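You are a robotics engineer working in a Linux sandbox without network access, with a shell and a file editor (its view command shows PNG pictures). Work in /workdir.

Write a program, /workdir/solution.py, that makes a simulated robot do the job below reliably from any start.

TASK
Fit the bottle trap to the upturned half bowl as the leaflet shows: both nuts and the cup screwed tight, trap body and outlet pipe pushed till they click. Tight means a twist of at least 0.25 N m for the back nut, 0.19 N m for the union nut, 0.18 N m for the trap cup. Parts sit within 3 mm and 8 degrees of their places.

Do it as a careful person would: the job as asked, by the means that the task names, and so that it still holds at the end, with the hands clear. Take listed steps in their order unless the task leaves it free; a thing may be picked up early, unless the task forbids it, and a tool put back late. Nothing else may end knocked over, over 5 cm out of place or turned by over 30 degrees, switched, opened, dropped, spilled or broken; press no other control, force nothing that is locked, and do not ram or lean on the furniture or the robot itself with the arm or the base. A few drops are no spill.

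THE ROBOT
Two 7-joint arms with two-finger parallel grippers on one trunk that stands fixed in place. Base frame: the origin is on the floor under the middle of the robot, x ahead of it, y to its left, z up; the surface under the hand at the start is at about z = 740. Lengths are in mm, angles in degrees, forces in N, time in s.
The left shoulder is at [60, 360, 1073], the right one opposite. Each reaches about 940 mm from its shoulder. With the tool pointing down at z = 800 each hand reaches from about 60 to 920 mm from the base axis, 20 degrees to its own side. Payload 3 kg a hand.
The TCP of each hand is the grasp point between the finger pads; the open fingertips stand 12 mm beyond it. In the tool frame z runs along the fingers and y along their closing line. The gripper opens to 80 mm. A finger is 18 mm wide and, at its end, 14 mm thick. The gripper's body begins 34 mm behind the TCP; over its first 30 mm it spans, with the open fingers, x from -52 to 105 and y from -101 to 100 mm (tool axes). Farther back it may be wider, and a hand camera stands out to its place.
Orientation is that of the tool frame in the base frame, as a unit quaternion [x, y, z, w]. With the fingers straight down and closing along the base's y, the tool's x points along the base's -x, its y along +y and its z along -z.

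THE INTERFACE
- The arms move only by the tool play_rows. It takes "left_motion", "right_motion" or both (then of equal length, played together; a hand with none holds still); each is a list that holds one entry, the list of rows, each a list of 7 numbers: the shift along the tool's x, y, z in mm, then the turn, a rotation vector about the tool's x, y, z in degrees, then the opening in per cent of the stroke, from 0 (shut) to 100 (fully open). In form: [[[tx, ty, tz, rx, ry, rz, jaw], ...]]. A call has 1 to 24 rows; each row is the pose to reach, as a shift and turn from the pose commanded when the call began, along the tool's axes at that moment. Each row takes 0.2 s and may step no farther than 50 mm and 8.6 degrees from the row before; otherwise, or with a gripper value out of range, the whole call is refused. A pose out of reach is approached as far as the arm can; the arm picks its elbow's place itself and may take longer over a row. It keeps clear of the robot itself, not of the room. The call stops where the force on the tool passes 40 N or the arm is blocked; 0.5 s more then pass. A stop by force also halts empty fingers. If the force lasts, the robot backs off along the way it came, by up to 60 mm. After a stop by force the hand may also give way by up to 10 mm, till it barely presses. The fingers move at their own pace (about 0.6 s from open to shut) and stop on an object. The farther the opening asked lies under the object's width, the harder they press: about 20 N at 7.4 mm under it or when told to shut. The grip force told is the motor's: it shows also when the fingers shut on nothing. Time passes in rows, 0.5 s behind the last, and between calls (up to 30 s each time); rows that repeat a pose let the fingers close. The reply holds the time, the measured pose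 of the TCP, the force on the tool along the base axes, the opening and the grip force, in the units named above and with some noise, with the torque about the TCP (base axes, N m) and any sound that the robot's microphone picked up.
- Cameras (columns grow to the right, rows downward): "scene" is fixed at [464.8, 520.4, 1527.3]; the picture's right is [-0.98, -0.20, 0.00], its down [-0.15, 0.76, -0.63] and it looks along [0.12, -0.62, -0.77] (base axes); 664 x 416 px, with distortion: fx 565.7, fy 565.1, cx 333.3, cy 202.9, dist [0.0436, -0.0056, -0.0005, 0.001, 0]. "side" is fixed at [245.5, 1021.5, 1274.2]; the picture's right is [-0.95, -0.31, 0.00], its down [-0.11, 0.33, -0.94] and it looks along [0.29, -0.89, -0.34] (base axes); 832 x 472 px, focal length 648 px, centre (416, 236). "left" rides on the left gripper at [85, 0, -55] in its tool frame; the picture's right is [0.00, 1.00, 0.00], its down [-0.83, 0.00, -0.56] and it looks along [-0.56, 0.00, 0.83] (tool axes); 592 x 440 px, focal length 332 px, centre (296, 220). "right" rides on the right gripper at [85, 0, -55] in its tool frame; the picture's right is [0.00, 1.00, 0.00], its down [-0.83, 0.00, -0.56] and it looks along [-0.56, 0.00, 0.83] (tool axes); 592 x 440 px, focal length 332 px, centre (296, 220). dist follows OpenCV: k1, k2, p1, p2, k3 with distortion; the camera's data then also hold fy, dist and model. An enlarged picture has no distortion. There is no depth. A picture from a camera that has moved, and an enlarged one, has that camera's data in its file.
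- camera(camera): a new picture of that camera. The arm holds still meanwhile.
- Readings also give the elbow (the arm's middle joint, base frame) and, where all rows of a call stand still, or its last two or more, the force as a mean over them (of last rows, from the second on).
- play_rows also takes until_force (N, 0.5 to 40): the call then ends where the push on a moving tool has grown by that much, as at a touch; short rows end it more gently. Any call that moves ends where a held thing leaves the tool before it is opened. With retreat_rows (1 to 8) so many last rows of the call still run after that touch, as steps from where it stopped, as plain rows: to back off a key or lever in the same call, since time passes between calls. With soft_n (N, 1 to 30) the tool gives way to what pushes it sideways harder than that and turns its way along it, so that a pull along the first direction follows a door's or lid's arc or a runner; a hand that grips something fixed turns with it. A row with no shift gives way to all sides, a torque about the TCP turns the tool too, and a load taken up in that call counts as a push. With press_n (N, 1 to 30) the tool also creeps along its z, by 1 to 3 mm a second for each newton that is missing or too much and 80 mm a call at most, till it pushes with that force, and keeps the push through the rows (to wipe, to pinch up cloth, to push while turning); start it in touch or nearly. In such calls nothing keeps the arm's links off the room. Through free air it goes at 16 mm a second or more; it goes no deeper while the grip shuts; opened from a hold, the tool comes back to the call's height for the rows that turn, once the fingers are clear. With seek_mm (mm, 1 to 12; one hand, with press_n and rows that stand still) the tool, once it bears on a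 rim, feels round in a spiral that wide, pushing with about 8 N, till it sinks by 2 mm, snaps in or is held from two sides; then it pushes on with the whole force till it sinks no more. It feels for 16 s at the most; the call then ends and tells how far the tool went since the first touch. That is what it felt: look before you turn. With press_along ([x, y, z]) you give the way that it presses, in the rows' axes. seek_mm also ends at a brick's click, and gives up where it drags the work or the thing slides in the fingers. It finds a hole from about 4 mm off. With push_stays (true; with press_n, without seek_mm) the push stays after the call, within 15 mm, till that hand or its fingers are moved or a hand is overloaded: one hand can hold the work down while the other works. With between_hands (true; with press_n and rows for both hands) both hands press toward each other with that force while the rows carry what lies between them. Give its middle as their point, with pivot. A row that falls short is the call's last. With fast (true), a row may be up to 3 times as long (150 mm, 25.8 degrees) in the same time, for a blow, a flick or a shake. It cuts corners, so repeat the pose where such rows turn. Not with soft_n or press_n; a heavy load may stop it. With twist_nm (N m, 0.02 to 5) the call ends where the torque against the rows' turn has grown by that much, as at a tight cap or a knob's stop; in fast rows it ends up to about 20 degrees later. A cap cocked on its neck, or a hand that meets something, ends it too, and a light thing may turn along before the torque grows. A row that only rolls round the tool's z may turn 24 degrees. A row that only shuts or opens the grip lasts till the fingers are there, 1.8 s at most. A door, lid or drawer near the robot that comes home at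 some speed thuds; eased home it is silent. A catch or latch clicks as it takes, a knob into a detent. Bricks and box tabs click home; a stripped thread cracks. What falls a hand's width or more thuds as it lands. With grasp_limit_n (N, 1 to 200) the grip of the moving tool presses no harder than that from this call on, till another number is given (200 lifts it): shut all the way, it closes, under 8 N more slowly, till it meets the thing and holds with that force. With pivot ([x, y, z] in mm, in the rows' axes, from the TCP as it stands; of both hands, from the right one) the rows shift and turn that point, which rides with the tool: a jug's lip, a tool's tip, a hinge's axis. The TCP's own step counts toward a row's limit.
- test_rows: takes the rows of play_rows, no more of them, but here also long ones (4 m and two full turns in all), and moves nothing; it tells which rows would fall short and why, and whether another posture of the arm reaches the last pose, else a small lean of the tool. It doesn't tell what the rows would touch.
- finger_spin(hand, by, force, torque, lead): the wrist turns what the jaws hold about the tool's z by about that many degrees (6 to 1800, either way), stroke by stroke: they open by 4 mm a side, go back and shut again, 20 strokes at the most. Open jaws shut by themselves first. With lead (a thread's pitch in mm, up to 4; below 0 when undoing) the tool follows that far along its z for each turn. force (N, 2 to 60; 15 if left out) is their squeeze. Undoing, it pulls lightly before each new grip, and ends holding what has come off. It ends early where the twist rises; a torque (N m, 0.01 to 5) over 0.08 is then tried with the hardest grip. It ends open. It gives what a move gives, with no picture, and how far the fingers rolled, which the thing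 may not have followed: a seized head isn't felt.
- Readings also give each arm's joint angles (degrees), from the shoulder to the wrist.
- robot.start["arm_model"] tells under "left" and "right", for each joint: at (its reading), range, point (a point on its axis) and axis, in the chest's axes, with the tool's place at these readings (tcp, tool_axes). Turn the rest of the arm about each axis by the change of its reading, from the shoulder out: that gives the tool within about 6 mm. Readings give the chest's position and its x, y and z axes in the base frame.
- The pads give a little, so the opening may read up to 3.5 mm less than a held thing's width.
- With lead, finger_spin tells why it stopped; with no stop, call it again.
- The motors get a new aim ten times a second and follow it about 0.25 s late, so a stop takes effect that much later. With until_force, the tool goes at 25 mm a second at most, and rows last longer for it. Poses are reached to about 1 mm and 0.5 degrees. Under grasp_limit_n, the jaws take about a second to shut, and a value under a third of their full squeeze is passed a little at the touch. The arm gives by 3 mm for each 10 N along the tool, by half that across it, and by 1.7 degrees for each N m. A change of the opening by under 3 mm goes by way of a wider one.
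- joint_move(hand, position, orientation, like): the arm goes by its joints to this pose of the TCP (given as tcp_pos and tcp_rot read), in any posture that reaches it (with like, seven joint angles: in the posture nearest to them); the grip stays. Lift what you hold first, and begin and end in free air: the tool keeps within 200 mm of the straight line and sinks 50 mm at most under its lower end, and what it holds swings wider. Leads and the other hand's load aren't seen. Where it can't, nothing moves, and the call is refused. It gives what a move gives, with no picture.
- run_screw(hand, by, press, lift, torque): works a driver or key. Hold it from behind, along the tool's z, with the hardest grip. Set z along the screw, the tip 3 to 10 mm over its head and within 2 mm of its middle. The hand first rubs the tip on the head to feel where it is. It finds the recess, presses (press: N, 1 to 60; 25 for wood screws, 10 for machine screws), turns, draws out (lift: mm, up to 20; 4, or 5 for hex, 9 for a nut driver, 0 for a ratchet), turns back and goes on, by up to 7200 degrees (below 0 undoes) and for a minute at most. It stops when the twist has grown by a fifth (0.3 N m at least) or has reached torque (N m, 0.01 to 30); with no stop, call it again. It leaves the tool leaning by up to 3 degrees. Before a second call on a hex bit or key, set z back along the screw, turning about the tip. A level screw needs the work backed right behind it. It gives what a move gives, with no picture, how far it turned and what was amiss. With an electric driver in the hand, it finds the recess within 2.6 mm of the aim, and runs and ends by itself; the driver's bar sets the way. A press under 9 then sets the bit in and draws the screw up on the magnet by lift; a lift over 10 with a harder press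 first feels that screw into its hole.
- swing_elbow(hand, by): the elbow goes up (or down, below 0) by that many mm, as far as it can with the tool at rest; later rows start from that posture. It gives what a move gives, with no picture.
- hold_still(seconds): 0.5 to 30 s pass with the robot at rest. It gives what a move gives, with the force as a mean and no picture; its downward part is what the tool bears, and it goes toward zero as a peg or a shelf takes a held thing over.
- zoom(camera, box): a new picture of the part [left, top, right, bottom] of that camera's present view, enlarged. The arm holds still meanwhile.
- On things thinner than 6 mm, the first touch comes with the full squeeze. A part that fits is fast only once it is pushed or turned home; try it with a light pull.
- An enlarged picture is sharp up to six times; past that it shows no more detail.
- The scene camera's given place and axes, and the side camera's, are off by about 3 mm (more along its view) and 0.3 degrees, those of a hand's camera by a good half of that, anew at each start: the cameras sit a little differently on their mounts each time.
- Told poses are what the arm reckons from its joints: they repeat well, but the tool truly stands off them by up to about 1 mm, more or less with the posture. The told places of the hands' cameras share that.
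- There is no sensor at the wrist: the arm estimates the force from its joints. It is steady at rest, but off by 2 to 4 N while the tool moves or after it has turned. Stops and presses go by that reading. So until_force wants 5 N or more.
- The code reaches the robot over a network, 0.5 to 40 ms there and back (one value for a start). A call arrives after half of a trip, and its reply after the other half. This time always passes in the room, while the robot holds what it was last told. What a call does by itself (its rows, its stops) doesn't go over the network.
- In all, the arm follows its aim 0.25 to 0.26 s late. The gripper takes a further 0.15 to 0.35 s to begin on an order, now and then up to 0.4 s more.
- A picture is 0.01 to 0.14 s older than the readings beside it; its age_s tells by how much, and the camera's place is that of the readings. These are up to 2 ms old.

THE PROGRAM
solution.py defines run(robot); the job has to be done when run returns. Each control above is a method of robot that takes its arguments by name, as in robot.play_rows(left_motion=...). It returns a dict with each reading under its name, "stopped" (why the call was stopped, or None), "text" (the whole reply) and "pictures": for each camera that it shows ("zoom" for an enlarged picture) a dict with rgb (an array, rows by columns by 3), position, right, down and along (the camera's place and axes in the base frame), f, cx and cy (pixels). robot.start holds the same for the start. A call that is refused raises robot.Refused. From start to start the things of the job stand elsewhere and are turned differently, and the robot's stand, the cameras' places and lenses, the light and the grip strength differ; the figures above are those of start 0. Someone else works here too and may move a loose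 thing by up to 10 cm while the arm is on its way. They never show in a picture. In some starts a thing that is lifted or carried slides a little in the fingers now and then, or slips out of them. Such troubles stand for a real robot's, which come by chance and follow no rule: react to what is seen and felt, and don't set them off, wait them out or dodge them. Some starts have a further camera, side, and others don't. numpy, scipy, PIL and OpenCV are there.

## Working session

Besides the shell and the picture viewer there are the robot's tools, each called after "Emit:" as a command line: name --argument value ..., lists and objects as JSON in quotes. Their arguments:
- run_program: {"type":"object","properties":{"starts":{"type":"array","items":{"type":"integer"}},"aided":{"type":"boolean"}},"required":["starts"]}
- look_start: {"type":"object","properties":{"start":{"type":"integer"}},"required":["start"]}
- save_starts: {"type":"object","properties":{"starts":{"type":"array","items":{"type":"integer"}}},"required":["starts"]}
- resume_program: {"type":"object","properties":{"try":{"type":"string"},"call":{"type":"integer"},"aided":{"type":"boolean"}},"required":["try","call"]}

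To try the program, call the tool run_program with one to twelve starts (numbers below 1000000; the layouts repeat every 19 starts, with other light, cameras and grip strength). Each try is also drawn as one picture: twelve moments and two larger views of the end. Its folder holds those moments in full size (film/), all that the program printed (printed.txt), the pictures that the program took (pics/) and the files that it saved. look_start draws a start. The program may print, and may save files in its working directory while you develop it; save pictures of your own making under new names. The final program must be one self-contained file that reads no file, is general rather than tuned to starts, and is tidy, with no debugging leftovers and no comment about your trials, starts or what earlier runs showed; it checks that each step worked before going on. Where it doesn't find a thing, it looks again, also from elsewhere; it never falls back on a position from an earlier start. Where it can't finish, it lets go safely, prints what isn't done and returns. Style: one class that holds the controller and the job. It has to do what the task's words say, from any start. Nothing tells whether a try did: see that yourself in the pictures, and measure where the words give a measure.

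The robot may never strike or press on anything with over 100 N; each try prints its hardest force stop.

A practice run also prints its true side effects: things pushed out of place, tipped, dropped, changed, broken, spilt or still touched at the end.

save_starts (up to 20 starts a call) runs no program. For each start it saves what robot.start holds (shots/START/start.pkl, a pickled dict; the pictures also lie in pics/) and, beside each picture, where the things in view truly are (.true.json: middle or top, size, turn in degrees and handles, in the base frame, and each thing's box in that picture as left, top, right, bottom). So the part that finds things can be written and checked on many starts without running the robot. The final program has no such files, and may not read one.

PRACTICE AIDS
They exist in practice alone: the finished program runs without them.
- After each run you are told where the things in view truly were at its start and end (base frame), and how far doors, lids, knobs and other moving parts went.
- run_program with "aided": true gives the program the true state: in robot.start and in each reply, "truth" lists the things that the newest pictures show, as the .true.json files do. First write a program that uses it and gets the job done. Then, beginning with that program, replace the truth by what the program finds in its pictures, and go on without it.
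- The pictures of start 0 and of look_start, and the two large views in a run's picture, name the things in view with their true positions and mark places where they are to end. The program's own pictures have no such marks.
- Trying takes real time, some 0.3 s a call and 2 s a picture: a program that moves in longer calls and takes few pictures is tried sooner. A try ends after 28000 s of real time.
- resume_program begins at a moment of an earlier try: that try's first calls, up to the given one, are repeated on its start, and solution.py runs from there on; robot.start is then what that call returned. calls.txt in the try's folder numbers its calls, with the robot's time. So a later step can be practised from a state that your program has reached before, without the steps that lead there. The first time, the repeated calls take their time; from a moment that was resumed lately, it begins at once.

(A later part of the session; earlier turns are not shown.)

```bash
cd /workdir && ls && wc -l dev/*.py && cat dev/vis.py
```

```text
__pycache__
dev
pics
runs
shots
solution.py
start0
tab.py
   31 dev/base.py
   17 dev/k1.py
   29 dev/kin.py
   14 dev/mont.py
    8 dev/p1.py
   40 dev/p2.py
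   20 dev/p3.py
   28 dev/p4.py
   38 dev/p5.py
   98 dev/proto.py
   16 dev/run1.py
   65 dev/run10.py
   13 dev/run11.py
   12 dev/run2.py
   22 dev/run3.py
   17 dev/run4.py
   35 dev/run5.py
   22 dev/run6.py
   36 dev/run7.py
   55 dev/run8.py
   27 dev/run9.py
    6 dev/shapes_try.py
  181 dev/vis.py
  830 total
import numpy as np, cv2
from scipy.spatial.transform import Rotation as Rot

def torus(r, t):
    return [(r + t * np.cos(a), t + t * np.sin(a)) for a in np.radians(np.arange(-75, 285, 30))]

# outlines (radius, height), counter-clockwise, of the turned pieces of each part, with their x offset
SHAPES = {
    'rubber washer': [(0, [(24, 0), (30, 0), (30, 5), (24, 5)])],
    'fibre washer': [(0, [(24, 0), (30, 0), (30, 3), (24, 3)])],
    'cup seal': [(0, torus(26.8, 1.55))],
    'back nut': [(0, [(24, 0), (30, 0), (30, 2), (28.5, 2), (28.5, 14), (24, 14)])],
    'flanged seal': [(0, [(13, 0), (17.7, 0), (18.5, .8), (18.5, 8), (22.4, 8), (22.4, 11), (15.5, 11), (15.5, 16.2), (14.7, 17), (13, 17)])],
    'flanged tailpiece': [(0, [(16, 0), (22.4, 0), (22.4, 2), (19, 2), (19, 61.2), (18.2, 62), (16, 62)])],
    'union nut': [(0, [(24, 0), (28.2, 0), (28.2, 21), (19.5, 21), (19.5, 18), (24, 18)])],
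    'trap body': [(0, [(19.5, 0), (23, 0), (23, 20), (28, 20), (28, 63), (25, 63), (25, 74.2), (24.2, 75), (22, 75), (22, 50), (19.5, 50)]),
                  (57, [(0, 35), (10, 36.5), (17, 43), (19.3, 52), (19.3, 75), (16.3, 75), (16.3, 55), (0, 55)])],
    'dip tube': [(0, [(15, 0), (17.2, 0), (18, .8), (18, 67.2), (17.2, 68), (15, 68)])],
    'trap cup': [(0, [(25.5, 0), (29.3, 0), (29.3, 12), (28, 12), (28, 45), (26.5, 47), (0, 47), (0, 44), (25.5, 44)])],
    'outlet pipe': [(0, [(13.5, 0), (15.2, 0), (16, .8), (16, 74.2), (15.2, 75), (13.5, 75)])],
    'waste': [(0, [(19, 0), (23.5, 0), (23.5, 35.1), (22.6, 36), (19.9, 36), (19, 35.1)])],
}
SHAPES['back nut']=[(0,[(23.9,0),(30,0),(30,3),(28.4,3),(28.4,14),(23.9,14)])]
SHAPES['flanged seal']=[(0, [(13, 0), (17.7, 0), (18.5, .8), (18.5, 9), (22.4, 9), (22.4, 11), (15.5, 11), (15.5, 16), (14.6, 16.9), (13, 16.9)])]
SHAPES['union nut']=[(0, [(24, 0), (28.1, 0), (28.1, 21.2), (19.5, 21.2), (19.5, 17.8), (24, 17.8)])]
SHAPES['trap cup']=[(0,[(25.7, 0), (29.2, 0), (29.2, 14), (28.4, 14), (28.4, 40.2), (27.3, 44), (0, 47), (0, 43), (25.7, 40)])]
SHAPES['trap body']=[(0, [(19.4, 0), (24.2, 0), (24.2, 25), (28.5, 25), (28.5, 62.3), (25.1, 62.3), (25.1, 74.7), (21.9, 74.7), (21.9, 60.3), (24,60.3),(24,30),(19.4, 24)]),
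                  (57, [(0, 24), (10, 26), (16, 32), (18.7, 38), (19.2, 57), (19.2, 73), (17.2,73),(16.35, 72.2), (16.35, 57), (0, 57)])]
_CELL = 0.25
_RASTER = {}
def raster(outline):
    key = tuple(map(tuple, outline))
    if key not in _RASTER:
        pts = np.array(outline, float)
        r, z = np.meshgrid((np.arange(int(pts[:, 0].max() / _CELL) + 2) + .5) * _CELL, (np.arange(int(pts[:, 1].max() / _CELL) + 2) + .5) * _CELL, indexing='ij')
        inside = np.zeros(r.shape, bool)
        for a, b in zip(pts, np.roll(pts, -1, 0)):
            if a[1] != b[1]:
                inside ^= ((a[1] > z) != (b[1] > z)) & (r < a[0] + (z - a[1]) * (b[0] - a[0]) / (b[1] - a[1]))
        _RASTER[key] = inside
    return _RASTER[key]

def hidden(points, eye, shape):
    """Which points (in the part's frame) the part hides from the eye."""
    ray = eye - points
    ray /= np.linalg.norm(ray, axis=1, keepdims=True)
    out = np.zeros(len(points), bool)
    for x0, outline in shape:
        grid = raster(outline)
        mid = np.array([x0, 0, grid.shape[1] * _CELL / 2])
        size = np.hypot(grid.shape[0], grid.shape[1] / 2) * _CELL
        t = np.maximum(((mid - points) * ray).sum(1)[:, None] + np.arange(-size, size, 0.8), 0.6)
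        q = points[:, None] + t[..., None] * ray[:, None]
        i = (np.hypot(q[..., 0] - x0, q[..., 1]) / _CELL).astype(int)
        j = np.floor(q[..., 2] / _CELL).astype(int)
        out |= (grid[np.minimum(i, grid.shape[0] - 1), np.clip(j, 0, grid.shape[1] - 1)] & (j >= 0)).any(1)
    return out

def model_edges(shape, eye, spacing=1.5):
    """Points, tangents and weights of the edges that the eye sees (all in the part's frame)."""
    P, T, W, N = [], [], [], []
    for x0, outline in shape:
        pts = np.array(outline, float); o = np.array([x0, 0, 0.]); e = eye - o
        d = np.roll(pts, -1, 0) - pts
        n = np.stack([d[:, 1], -d[:, 0]], 1) / np.linalg.norm(d, axis=1, keepdims=True)
        for k, (r, z) in enumerate(pts):
            n1, n2 = n[k - 1], n[k]
            if r > 1:
                a = np.linspace(0, 2 * np.pi, int(2 * np.pi * r / spacing), endpoint=False)
                c, s = np.cos(a), np.sin(a)
                out = e[0] * c + e[1] * s - r
                f1, f2 = n1[0] * out + n1[1] * (e[2] - z) > 0, n2[0] * out + n2[1] * (e[2] - z) > 0
                convex = n1[0] * n2[1] - n1[1] * n2[0] > 0
                bend = n1 @ n2
                w = np.where(f1 != f2, 1.0 * convex, f1 * (0 if bend > .8 else .3 if bend > .3 else 1.0 if convex else .4))
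                m = (n1 + n2) / np.linalg.norm(n1 + n2); keep = w > 0
                P.append((o + np.stack([r * c, r * s, np.full_like(c, z)], 1))[keep]); T.append(np.stack([-s, c, 0 * c], 1)[keep]); W.append(w[keep])
                N.append(np.stack([m[0] * c, m[0] * s, np.full_like(c, m[1])], 1)[keep])
            length = np.linalg.norm(d[k])
            if n2[0] > .3 and length > 4:
                cosine = (r - n2[1] / n2[0] * (e[2] - z)) / max(np.hypot(e[0], e[1]), 1e-6)
                if abs(cosine) < 1:
                    t = np.linspace(0, 1, int(length / spacing) + 2)[1:-1, None]
                    for a in np.arctan2(e[1], e[0]) + np.array([-1, 1]) * np.arccos(cosine):
                        lift = np.array([[np.cos(a), np.sin(a), 0], [0, 0, 1]])
                        P.append(o + (pts[k] + t * d[k]) @ lift); T.append(np.tile(d[k] / length @ lift, (len(t), 1))); W.append(np.ones(len(t))); N.append(np.tile(n2 @ lift, (len(t), 1)))
    P, T, W, N = map(np.concatenate, (P, T, W, N))
    keep = ~hidden(P + 0.35 * N, eye, shape)
    return P[keep], T[keep], W[keep]

def project(view, P):
    q = (P - view['eye']) @ view['axes']
    return q[..., :2] / np.maximum(q[..., 2:], 1) * view['f'] + view['centre']

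def sample(image, uv):
    flat = uv.reshape(-1, 2).astype(np.float32); n = len(flat)
    flat = np.concatenate([flat, np.zeros((-n % 1000, 2), np.float32)]).reshape(-1, 1000, 2)
    out = cv2.remap(image, flat, None, cv2.INTER_LINEAR, borderMode=cv2.BORDER_CONSTANT)
    return out.reshape(-1, *image.shape[2:])[:n].reshape(*uv.shape[:-1], *image.shape[2:])

def make_view(pic):
    v = dict(rgb=pic['rgb'], eye=np.array(pic['position'], float), axes=Rot.from_matrix(np.stack([pic['right'], pic['down'], pic['along']], 1)).as_matrix(), f=pic['f'], centre=np.array([pic['cx'], pic['cy']]) - .5)
    tone = cv2.GaussianBlur(np.sqrt(pic['rgb'].astype(np.float32) + 8), (0, 0), 1.1)
    v['gx'], v['gy'] = cv2.Sobel(tone, -1, 1, 0, scale=1 / 8), cv2.Sobel(tone, -1, 0, 1, scale=1 / 8)
    v['noise'] = max(float(np.median(np.sqrt((v['gx']**2 + v['gy']**2).sum(2)))), 0.02)
    v['free'] = np.zeros(tone.shape[:2], np.float32); v['free'][3:-3, 3:-3] = 1
    return v

def fit(shape, views, pos, rot, sigma, windows=(2.5, 1.5, .8, .5, .35, .35), debug=None):
    """Refine a pose. sigma: prior of shift (mm) and turn (degrees) about base axes."""
    pos0 = pos = np.array(pos, float); rot0 = rot
    prior = np.diag(1 / np.maximum(np.r_[sigma[:3], np.radians(sigma[3:])], 1e-6)**2)
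    for it, window in enumerate(windows):
        if it in (0, 2):
            edges = [model_edges(shape, rot.T @ (v['eye'] - pos)) for v in views]
        J, E, Wt, found, total, dbg = [], [], [], 0, 1e-9, []
        for v, (P, T, W) in zip(views, edges):
            arm = P @ rot.T; X = pos + arm
            uv = project(v, X); t = project(v, X + T @ rot.T * .1) - uv
            n = np.stack([-t[:, 1], t[:, 0]], 1); n /= np.linalg.norm(n, axis=1, keepdims=True) + 1e-12
            ok = sample(v['free'], uv) > .99
            if ok.sum() < 5: continue
            arm, X, uv, n, W = arm[ok], X[ok], uv[ok], n[ok], W[ok]
            scale = v['f'] / np.linalg.norm(X - v['eye'], axis=1).mean()
            reach = max(window * scale, 1.5)
            s = np.arange(-np.ceil(reach) - 1, np.ceil(reach) + 1.1, .5)
            line = uv[:, None] + s[:, None] * n[:, None]
            gx, gy = sample(v['gx'], line), sample(v['gy'], line)
            g = np.linalg.norm(gx * n[:, None, :1] + gy * n[:, None, 1:], axis=2)
            across = np.linalg.norm(gx * n[:, None, 1:] - gy * n[:, None, :1], axis=2)
            mid = g[:, 1:-1]
            strength = mid / (mid + 5 * v['noise']) * ((mid >= g[:, :-2]) & (mid > g[:, 2:]) & (mid > 2 * across[:, 1:-1]) & (mid > 2 * v['noise']))
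            k = np.argmax(strength * np.exp(-.5 * (s[1:-1] / reach)**2), 1); i = np.arange(len(k))
            a, b, c = g[i, k], g[i, k + 1], g[i, k + 2]
            e = (s[k + 1] + .25 * (a - c) / np.minimum(a - 2 * b + c, -1e-9)) / scale
            G = np.stack([((project(v, X + .1 * d) - uv) * n).sum(1) / (.1 * scale) for d in np.eye(3)], 1)
            J.append(np.hstack([G, np.cross(arm, G)])); E.append(np.where(strength[i, k] > 0, e, 0)); Wt.append(W * strength[i, k])
            found += (W * (strength[i, k] > 0) * (abs(e) < max(.3, 1.2 / scale))).sum(); total += W.sum()
            dbg.append((v, uv, np.where(strength[i, k] > 0, e, 9), W))
        if not J: return dict(pos=pos, rot=rot, score=0, info=np.zeros((6, 6)), seen=0)
        J, E, Wt = np.concatenate(J), np.concatenate(E), np.concatenate(Wt)
        now = np.r_[pos - pos0, Rot.from_matrix(rot @ rot0.T).as_rotvec()]
        step = np.zeros(6)
        for _ in range(5):
            w = Wt / (1 + ((E - J @ step) / (.4 * window))**2)**2 / 0.4**2
            info = J.T @ (w[:, None] * J)
            step = np.linalg.solve(info + prior, J.T @ (w * E) - prior @ now)
        pos = pos + step[:3]; rot = Rot.from_rotvec(step[3:]).as_matrix() @ rot
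    if debug is not None: debug.extend(dbg)
    return dict(pos=pos, rot=rot, score=found / total, info=info, seen=total)

def flow(view, blur):
    """Edge directions as doubled angles, each edge counting about one, spread over blur pixels."""
    gx, gy = view['gx'], view['gy']
    a, b = (gx * gx - gy * gy).sum(2), 2 * (gx * gy).sum(2)
    m = np.hypot(a, b)
    ridge = np.sqrt(m) >= .7 * cv2.dilate(np.sqrt(m), np.ones((5, 5)))
    w = ridge * view['free'] / (m + (4 * view['noise'])**2)
    return cv2.GaussianBlur(np.dstack([a * w, b * w]).astype(np.float32), (0, 0), blur)

def coarse(shape, views, pos, rot, shifts, blur=.6):
    """The scores of the part moved by each of the shifts."""
    score = np.zeros(len(shifts)); total = 1e-9
    for v in views:
        P, T, W = model_edges(shape, rot.T @ (v['eye'] - pos), 3.0)
        X = pos + P @ rot.T; uv = project(v, X); t = project(v, X + T @ rot.T * .1) - uv
        a = 2 * np.arctan2(t[:, 0], -t[:, 1])
        field = flow(v, max(.7, blur * v['f'] / np.linalg.norm(pos - v['eye'])))
        f = sample(field, project(v, X + shifts[:, None]))
        score += (f[..., 0] * np.cos(a) + f[..., 1] * np.sin(a)) @ W; total += W.sum()
    return score / total

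def grid(*axes):
    return np.stack(np.meshgrid(*axes, indexing='ij'), -1).reshape(-1, len(axes)).astype(float)

def draw(dbg):
    v, uv, e, W = dbg
    im = cv2.resize(v['rgb'], None, fx=1.5, fy=1.5, interpolation=cv2.INTER_CUBIC).copy()
    for (x, y), d, w in zip((uv + .5) * 1.5 - .5, e, W):
        cv2.circle(im, (int(x * 16), int(y * 16)), 16, (0, 255, 0) if abs(d) < .2 else (255, 255, 0) if abs(d) < 1 else (255, 0, 255), -1, cv2.LINE_AA, 4)
    return im
```

```bash
cd /workdir && cat dev/proto.py && cat dev/run11.py && cat dev/mont.py && cat dev/kin.py
```

```text
from scipy.optimize import least_squares
import pickle
from PIL import Image
np.set_printoptions(suppress=True,precision=2,linewidth=200)
DOWN = np.diag([-1.0, 1.0, -1.0]); UP=np.array([0,0,1.])
def turn(axis,a): return Rot.from_euler(axis,a,degrees=True).as_matrix()
def tool(yaw,lean=0): return turn('z',yaw)@turn('y',lean)@DOWN
_a=np.radians(34.2); CAM=np.array([[0,1,0],[-np.cos(_a),0,-np.sin(_a)],[-np.sin(_a),0,np.cos(_a)]]).T
class P:
    def __init__(s,robot):
        s.r=robot; s.last=robot.start; s.jaw={h:robot.start[h+'_width']/.8 for h in('left','right')}
        s.jaw={h:min(100,j) for h,j in s.jaw.items()}
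        s.mount={h:np.zeros(6) for h in s.jaw}; s.n=0
    def tcp(s,h): return np.array(s.last[h+'_tcp_pos'],float), Rot.from_quat(s.last[h+'_tcp_rot']).as_matrix()
    def rep(s,h,tag):
        r=s.last; p,R=s.tcp(h)
        extra=[l for l in r['text'].split('\n') if not l.startswith(('left_','right_','time','chest','left j','right j'))]
        print(f"  [{r['time']}] {tag}: {p} F {r[h+'_force']} T {r[h+'_wrist_torque']} w {r[h+'_width']} g {r[h+'_gripper_force']} stop {r['stopped']} {extra}")
    def play(s,h,poses,jaw=None,**kw):
        if jaw is not None: s.jaw[h]=jaw
        while poses:
            ch,poses=poses[:24],poses[24:]
            p0,R0=s.tcp(h)
            rows=[[float(x) for x in (*(R0.T@(a-p0)),*Rot.from_matrix(R0.T@b).as_rotvec(degrees=True),s.jaw[h])] for a,b in ch]
            s.last=s.r.play_rows(**{h+'_motion':[rows]},**kw)
            if s.last['stopped']: break
        return s.last
    def move(s,h,p=None,R=None,jaw=None,step=42,astep=7,hold=0,**kw):
        p0,R0=s.tcp(h); p=p0 if p is None else np.array(p,float); R=R0 if R is None else R
        rv=Rot.from_matrix(R0.T@R).as_rotvec(degrees=True)
        n=max(1,int(np.ceil(max(np.linalg.norm(p-p0)/step,np.linalg.norm(rv)/astep))))
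        return s.play(h,[(p0+(p-p0)*k/n, R0@Rot.from_rotvec(rv*k/n,degrees=True).as_matrix()) for k in range(1,n+1)]+[(p,R)]*hold,jaw,**kw)
    def exact(s,h,p,R):
        for k in range(4):
            s.move(h,p,R,hold=2); q,Q=s.tcp(h)
            if np.linalg.norm((q-p)[:2])<.2 and Rot.from_matrix(Q.T@R).magnitude()<.004: break
        s.rep(h,f'exact {k} err {q-p}')
    def grip(s,h,jaw,**kw):
        s.move(h,jaw=jaw,hold=1,**kw); s.move(h,hold=2); s.rep(h,'grip')
    def look(s,h,Pts,half):
        p,R=s.tcp(h); nom=dict(eye=p+R@[85,0,-55],axes=R@CAM,f=332.3,centre=np.array([296,220.]))
        Pts=np.atleast_2d(Pts); uv=project(nom,(Pts[:,None]+half*np.r_[np.eye(3)[:2],-np.eye(3)[:2]]).reshape(-1,3))
        lo,hi=uv.min(0),uv.max(0); k=np.clip(((hi-lo)/[592,440]).max()*1.1,1/6,1); sz=k*np.array([592,440]); lo=np.clip((lo+hi-sz)/2,0,[592,440]-sz)
        pic=s.r.zoom(camera=h,box=[int(x) for x in (*lo,*(lo+sz))])['pictures']['zoom']
        v=make_view(pic); m=s.mount[h]; v['raw']=(p,v['axes'])
        v['eye']=p+v['axes']@(CAM.T@[85,0,-55]+m[:3]); v['axes']=v['axes']@Rot.from_rotvec(m[3:],degrees=True).as_matrix()
        w=s.last[h+'_width']/2
        for sg in(-1,1):
            for box in (((-10,10),(w-.5,w+15),(-9,13)),((-11.5,11.5),(w+7,w+27),(-30,-8))):
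                c=grid(*box)*[1,sg,1]
                cv2.fillConvexPoly(v['free'],cv2.convexHull(np.clip(project(v,p+c@R.T),-5000,5000).astype(np.int32)),0)
        return v
    def locate(s,name,v,pos,rot,sigma,span=4,tag=''):
        sh=grid(np.arange(-span,span+.1,.5),np.arange(-span,span+.1,.5),[0]); sc=coarse(SHAPES[name],[v],pos,rot,sh)
        d=[]; r=fit(SHAPES[name],[v],pos+sh[sc.argmax()],rot,sigma,windows=(1.5,1,.8,.5,.35,.35),debug=d)
        s.n+=1; Image.fromarray(draw(d[0])).rotate(180).save(f'fit_{s.n:02d}_{name.replace(" ","_")}.jpg')
        print(f"  fit{s.n} {tag} {name}: {r['pos']} d {r['pos']-pos} axis {np.degrees(r['rot'][:2,2])} score {r['score']:.2f}")
        return r
    def calibrate(s,h,name,pos,top,yaws):
        obs=[]
        for yaw,dz in zip(yaws,(45,100,45,100)):
            s.move(h,pos+UP*(top+dz),tool(yaw),hold=3)
            v=s.look(h,[pos,pos+UP*top],36); r=s.locate(name,v,pos,np.eye(3),[3,3,3,0,0,0],5)
            q=v['axes'].T@(r['pos']+UP*top-v['eye']); C=np.linalg.inv(r['info'][:3,:3])+np.eye(3)*.1**2
            obs.append((v['eye'],v['axes'],q,np.linalg.cholesky(np.linalg.inv(C)).T))
        def f(x): return np.r_[np.concatenate([L@(e+A@(x[:3]+Rot.from_rotvec(x[3:6],degrees=True).apply(q))-x[6:]) for e,A,q,L in obs]),x[:3]/2.5,x[3:6]/.2,(x[8]-pos[2]-top)/.6]
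        r=least_squares(f,np.r_[np.zeros(6),pos+UP*top]); s.mount[h]=r.x[:6]; print('cal',h,list(r.x.round(3)),r.cost)
    def pick(s,h,name,pos,rot,yaw,tips,width,lean=0,force=None):
        top=max(z for r,z in SHAPES[name][0][1]); R=tool(yaw,lean)
        print('PICK',name)
        p,_=s.tcp(h); zs=max(p[2],s.safe); s.move(h,[p[0],p[1],zs]); s.move(h,[pos[0],pos[1],zs],R,jaw=min(100,(width+12)/.8))
        s.move(h,[pos[0],pos[1],max(pos[2]+top+50,850)],R,hold=3)
        r=s.locate(name,s.look(h,[pos,pos+UP*top],36 if 'body' not in name else 70),pos,rot,[3,3,.5,0,0,5*('body' in name)],tag='pre')
        g=r['pos']+UP*(tips+12)
        s.move(h,g+UP*(top-tips+5),R); s.exact(h,g+UP*(top-tips+3),R)
        s.move(h,g,R,hold=2,until_force=7); s.rep(h,'down')
        s.grip(h,0,**({'grasp_limit_n':force} if force else {})); p,Q=s.tcp(h)
        s.held=(Q.T@(r['pos']-p),Q.T@r['rot']); print('  held',s.held[0])
        s.move(h,p+UP*20,step=10); s.move(h,[p[0],p[1],s.safe+tips+12]); s.rep(h,'lifted')
    def aim(s,h,name,tname,tpos,trot,mouth,R,off=0,ahead=40):
        # mouth: height of the target's top over its foot
        top=max(z for r,z in SHAPES[name][0][1]); T=tpos+trot[:,0]*off+UP*mouth
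        p,_=s.tcp(h); goal=T+UP*20-R@s.held[0]; fw=-R[:,0]*[1,1,0]; fw/=np.linalg.norm(fw)
        s.move(h,[p[0],p[1],max(p[2],goal[2])]); s.move(h,goal+fw*ahead,R,hold=3)
        p,Q=s.tcp(h); pos,rot=p+Q@s.held[0],Q@s.held[1]
        r=s.locate(name,s.look(h,[pos,pos+UP*top],36 if 'body' not in name else 60),pos,rot,[3,3,3,3,3,3*('body' in name)],tag='hand')
        held=(Q.T@(r['pos']-p),Q.T@r['rot']); print('  held',held[0],held[0]-s.held[0])
        t=s.locate(tname,s.look(h,[T-UP*10,T],34 if 'body' not in tname else 60),tpos,trot,[3,3,2,0,0,3*('body' in tname)],tag='target')
        s.held=held; T=t['pos']+t['rot'][:,0]*off+UP*mouth
        g=T-R@held[0]
        s.move(h,g+UP*20,R); s.move(h,g+UP*3,R); s.exact(h,g+UP*2,R)
        return g,t
    def away(s,h,width,dz=60):
        s.grip(h,min(100,(width+10)/.8)); p,R=s.tcp(h); s.move(h,p+UP*dz,step=20)
    def truth(s,*names):
        r=s.r.camera(camera='scene'); r=s.r.hold_still(seconds=.5)
        for t in r.get('truth',[]):
            if t['name'] in names: print('  TRUE',t['name'],t['centre'],t['foot_top_z'],t['yaw'],t['tilt'])
def run(robot):
    s=P(robot); out=[]
    def go(h,p,yaw,lean,hold=0):
        s.move(h,p,tool(yaw,lean),hold=hold)
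    go('right',[330,-520,1100],0,0)
    for h,ys,park in (('left',(30,220),[330,520,1100]),('right',(-370,-160),None)):
        spots=[(470,ys[0]),(580,ys[0]),(690,ys[0]),(690,ys[1]),(580,ys[1]),(470,ys[1])]
        for x,y in spots:
            go(h,[x,y,1000],0,15,2)
            pic=robot.camera(camera=h)['pictures'][h]
            out.append(dict(hand=h,pic=pic,tcp=s.tcp(h),width=s.last[h+'_width']))
        if park: go(h,park,0,0)
    pickle.dump(out,open('survey.pkl','wb'))
import sys
from PIL import Image, ImageDraw
def mont(files,cols,out,scale=1.0,label=True):
    ims=[Image.open(f).convert('RGB') if isinstance(f,str) else f for f in files]
    w=int(max(i.width for i in ims)*scale); h=int(max(i.height for i in ims)*scale)
    rows=(len(ims)+cols-1)//cols
    M=Image.new('RGB',(w*cols,h*rows))
    for k,(i,f) in enumerate(zip(ims,files)):
        i=i.resize((int(i.width*scale),int(i.height*scale)),Image.LANCZOS)
        if label and isinstance(f,str): ImageDraw.Draw(i).text((3,3),'/'.join(f.split('/')[-3:]).replace('/pics','')[-40:],fill=(255,255,0))
        M.paste(i,((k%cols)*w,(k//cols)*h))
    M.save(out)
if __name__=='__main__':
    mont(sys.argv[4:],int(sys.argv[2]),sys.argv[1],float(sys.argv[3]))
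import numpy as np, pickle
from scipy.spatial.transform import Rotation as Rot
np.set_printoptions(suppress=True,precision=1,linewidth=200)
DOWN = np.diag([-1.0, 1.0, -1.0]); UP=np.array([0,0,1.])
def turn(axis,a): return Rot.from_euler(axis,a,degrees=True).as_matrix()
def tool(yaw,lean=0): return turn('z',yaw)@turn('y',lean)@DOWN
class Arm:
    def __init__(s,start,h):
        m=start['arm_model'][h]; c=np.array(start['chest position']); A=np.array(start['chest axes']).T
        s.at=np.array(m['at']); s.lim=np.array(m['range']); s.axis=np.array(m['axis'])@A.T; s.axis/=np.linalg.norm(s.axis,axis=1,keepdims=True)
        s.point=c+np.array(m['point'])@A.T; s.tcp=c+A@m['tcp']; s.R=A@np.array(m['tool_axes']).T
    def fk(s,q):
        rs=Rot.from_rotvec(s.axis*np.radians(q-s.at)[:,None]).as_matrix()
        R=np.eye(3); t=np.zeros(3); P=np.zeros((7,3)); Ax=np.zeros((7,3))
        for i in range(7):
            P[i]=R@s.point[i]+t; Ax[i]=R@s.axis[i]; R=R@rs[i]; t=P[i]-R@s.point[i]
        return R@s.tcp+t,R@s.R,P,Ax
    def ik(s,p,R,q,n=60,pull=None):
        q=np.array(q,float)
        for k in range(n):
            x,Q,P,Ax=s.fk(q); e=np.r_[(p-x)/300,Rot.from_matrix(R@Q.T).as_rotvec()]
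            J=np.r_[np.cross(Ax,x-P).T/300,Ax.T]
            Ji=J.T@np.linalg.inv(J@J.T+1e-4*np.eye(6)); d=Ji@e
            if pull is not None and k<n-10: d+=(np.eye(7)-Ji@J)@np.radians(pull(q))
            d*=min(1,.3/(abs(d).max()+1e-9))
            q=np.clip(q+np.degrees(d),*s.lim.T)
            if pull is None and abs(e).max()<1e-4: break
        x,Q,P,Ax=s.fk(q)
        return q,np.linalg.norm(p-x)+np.degrees(Rot.from_matrix(R@Q.T).magnitude())
```

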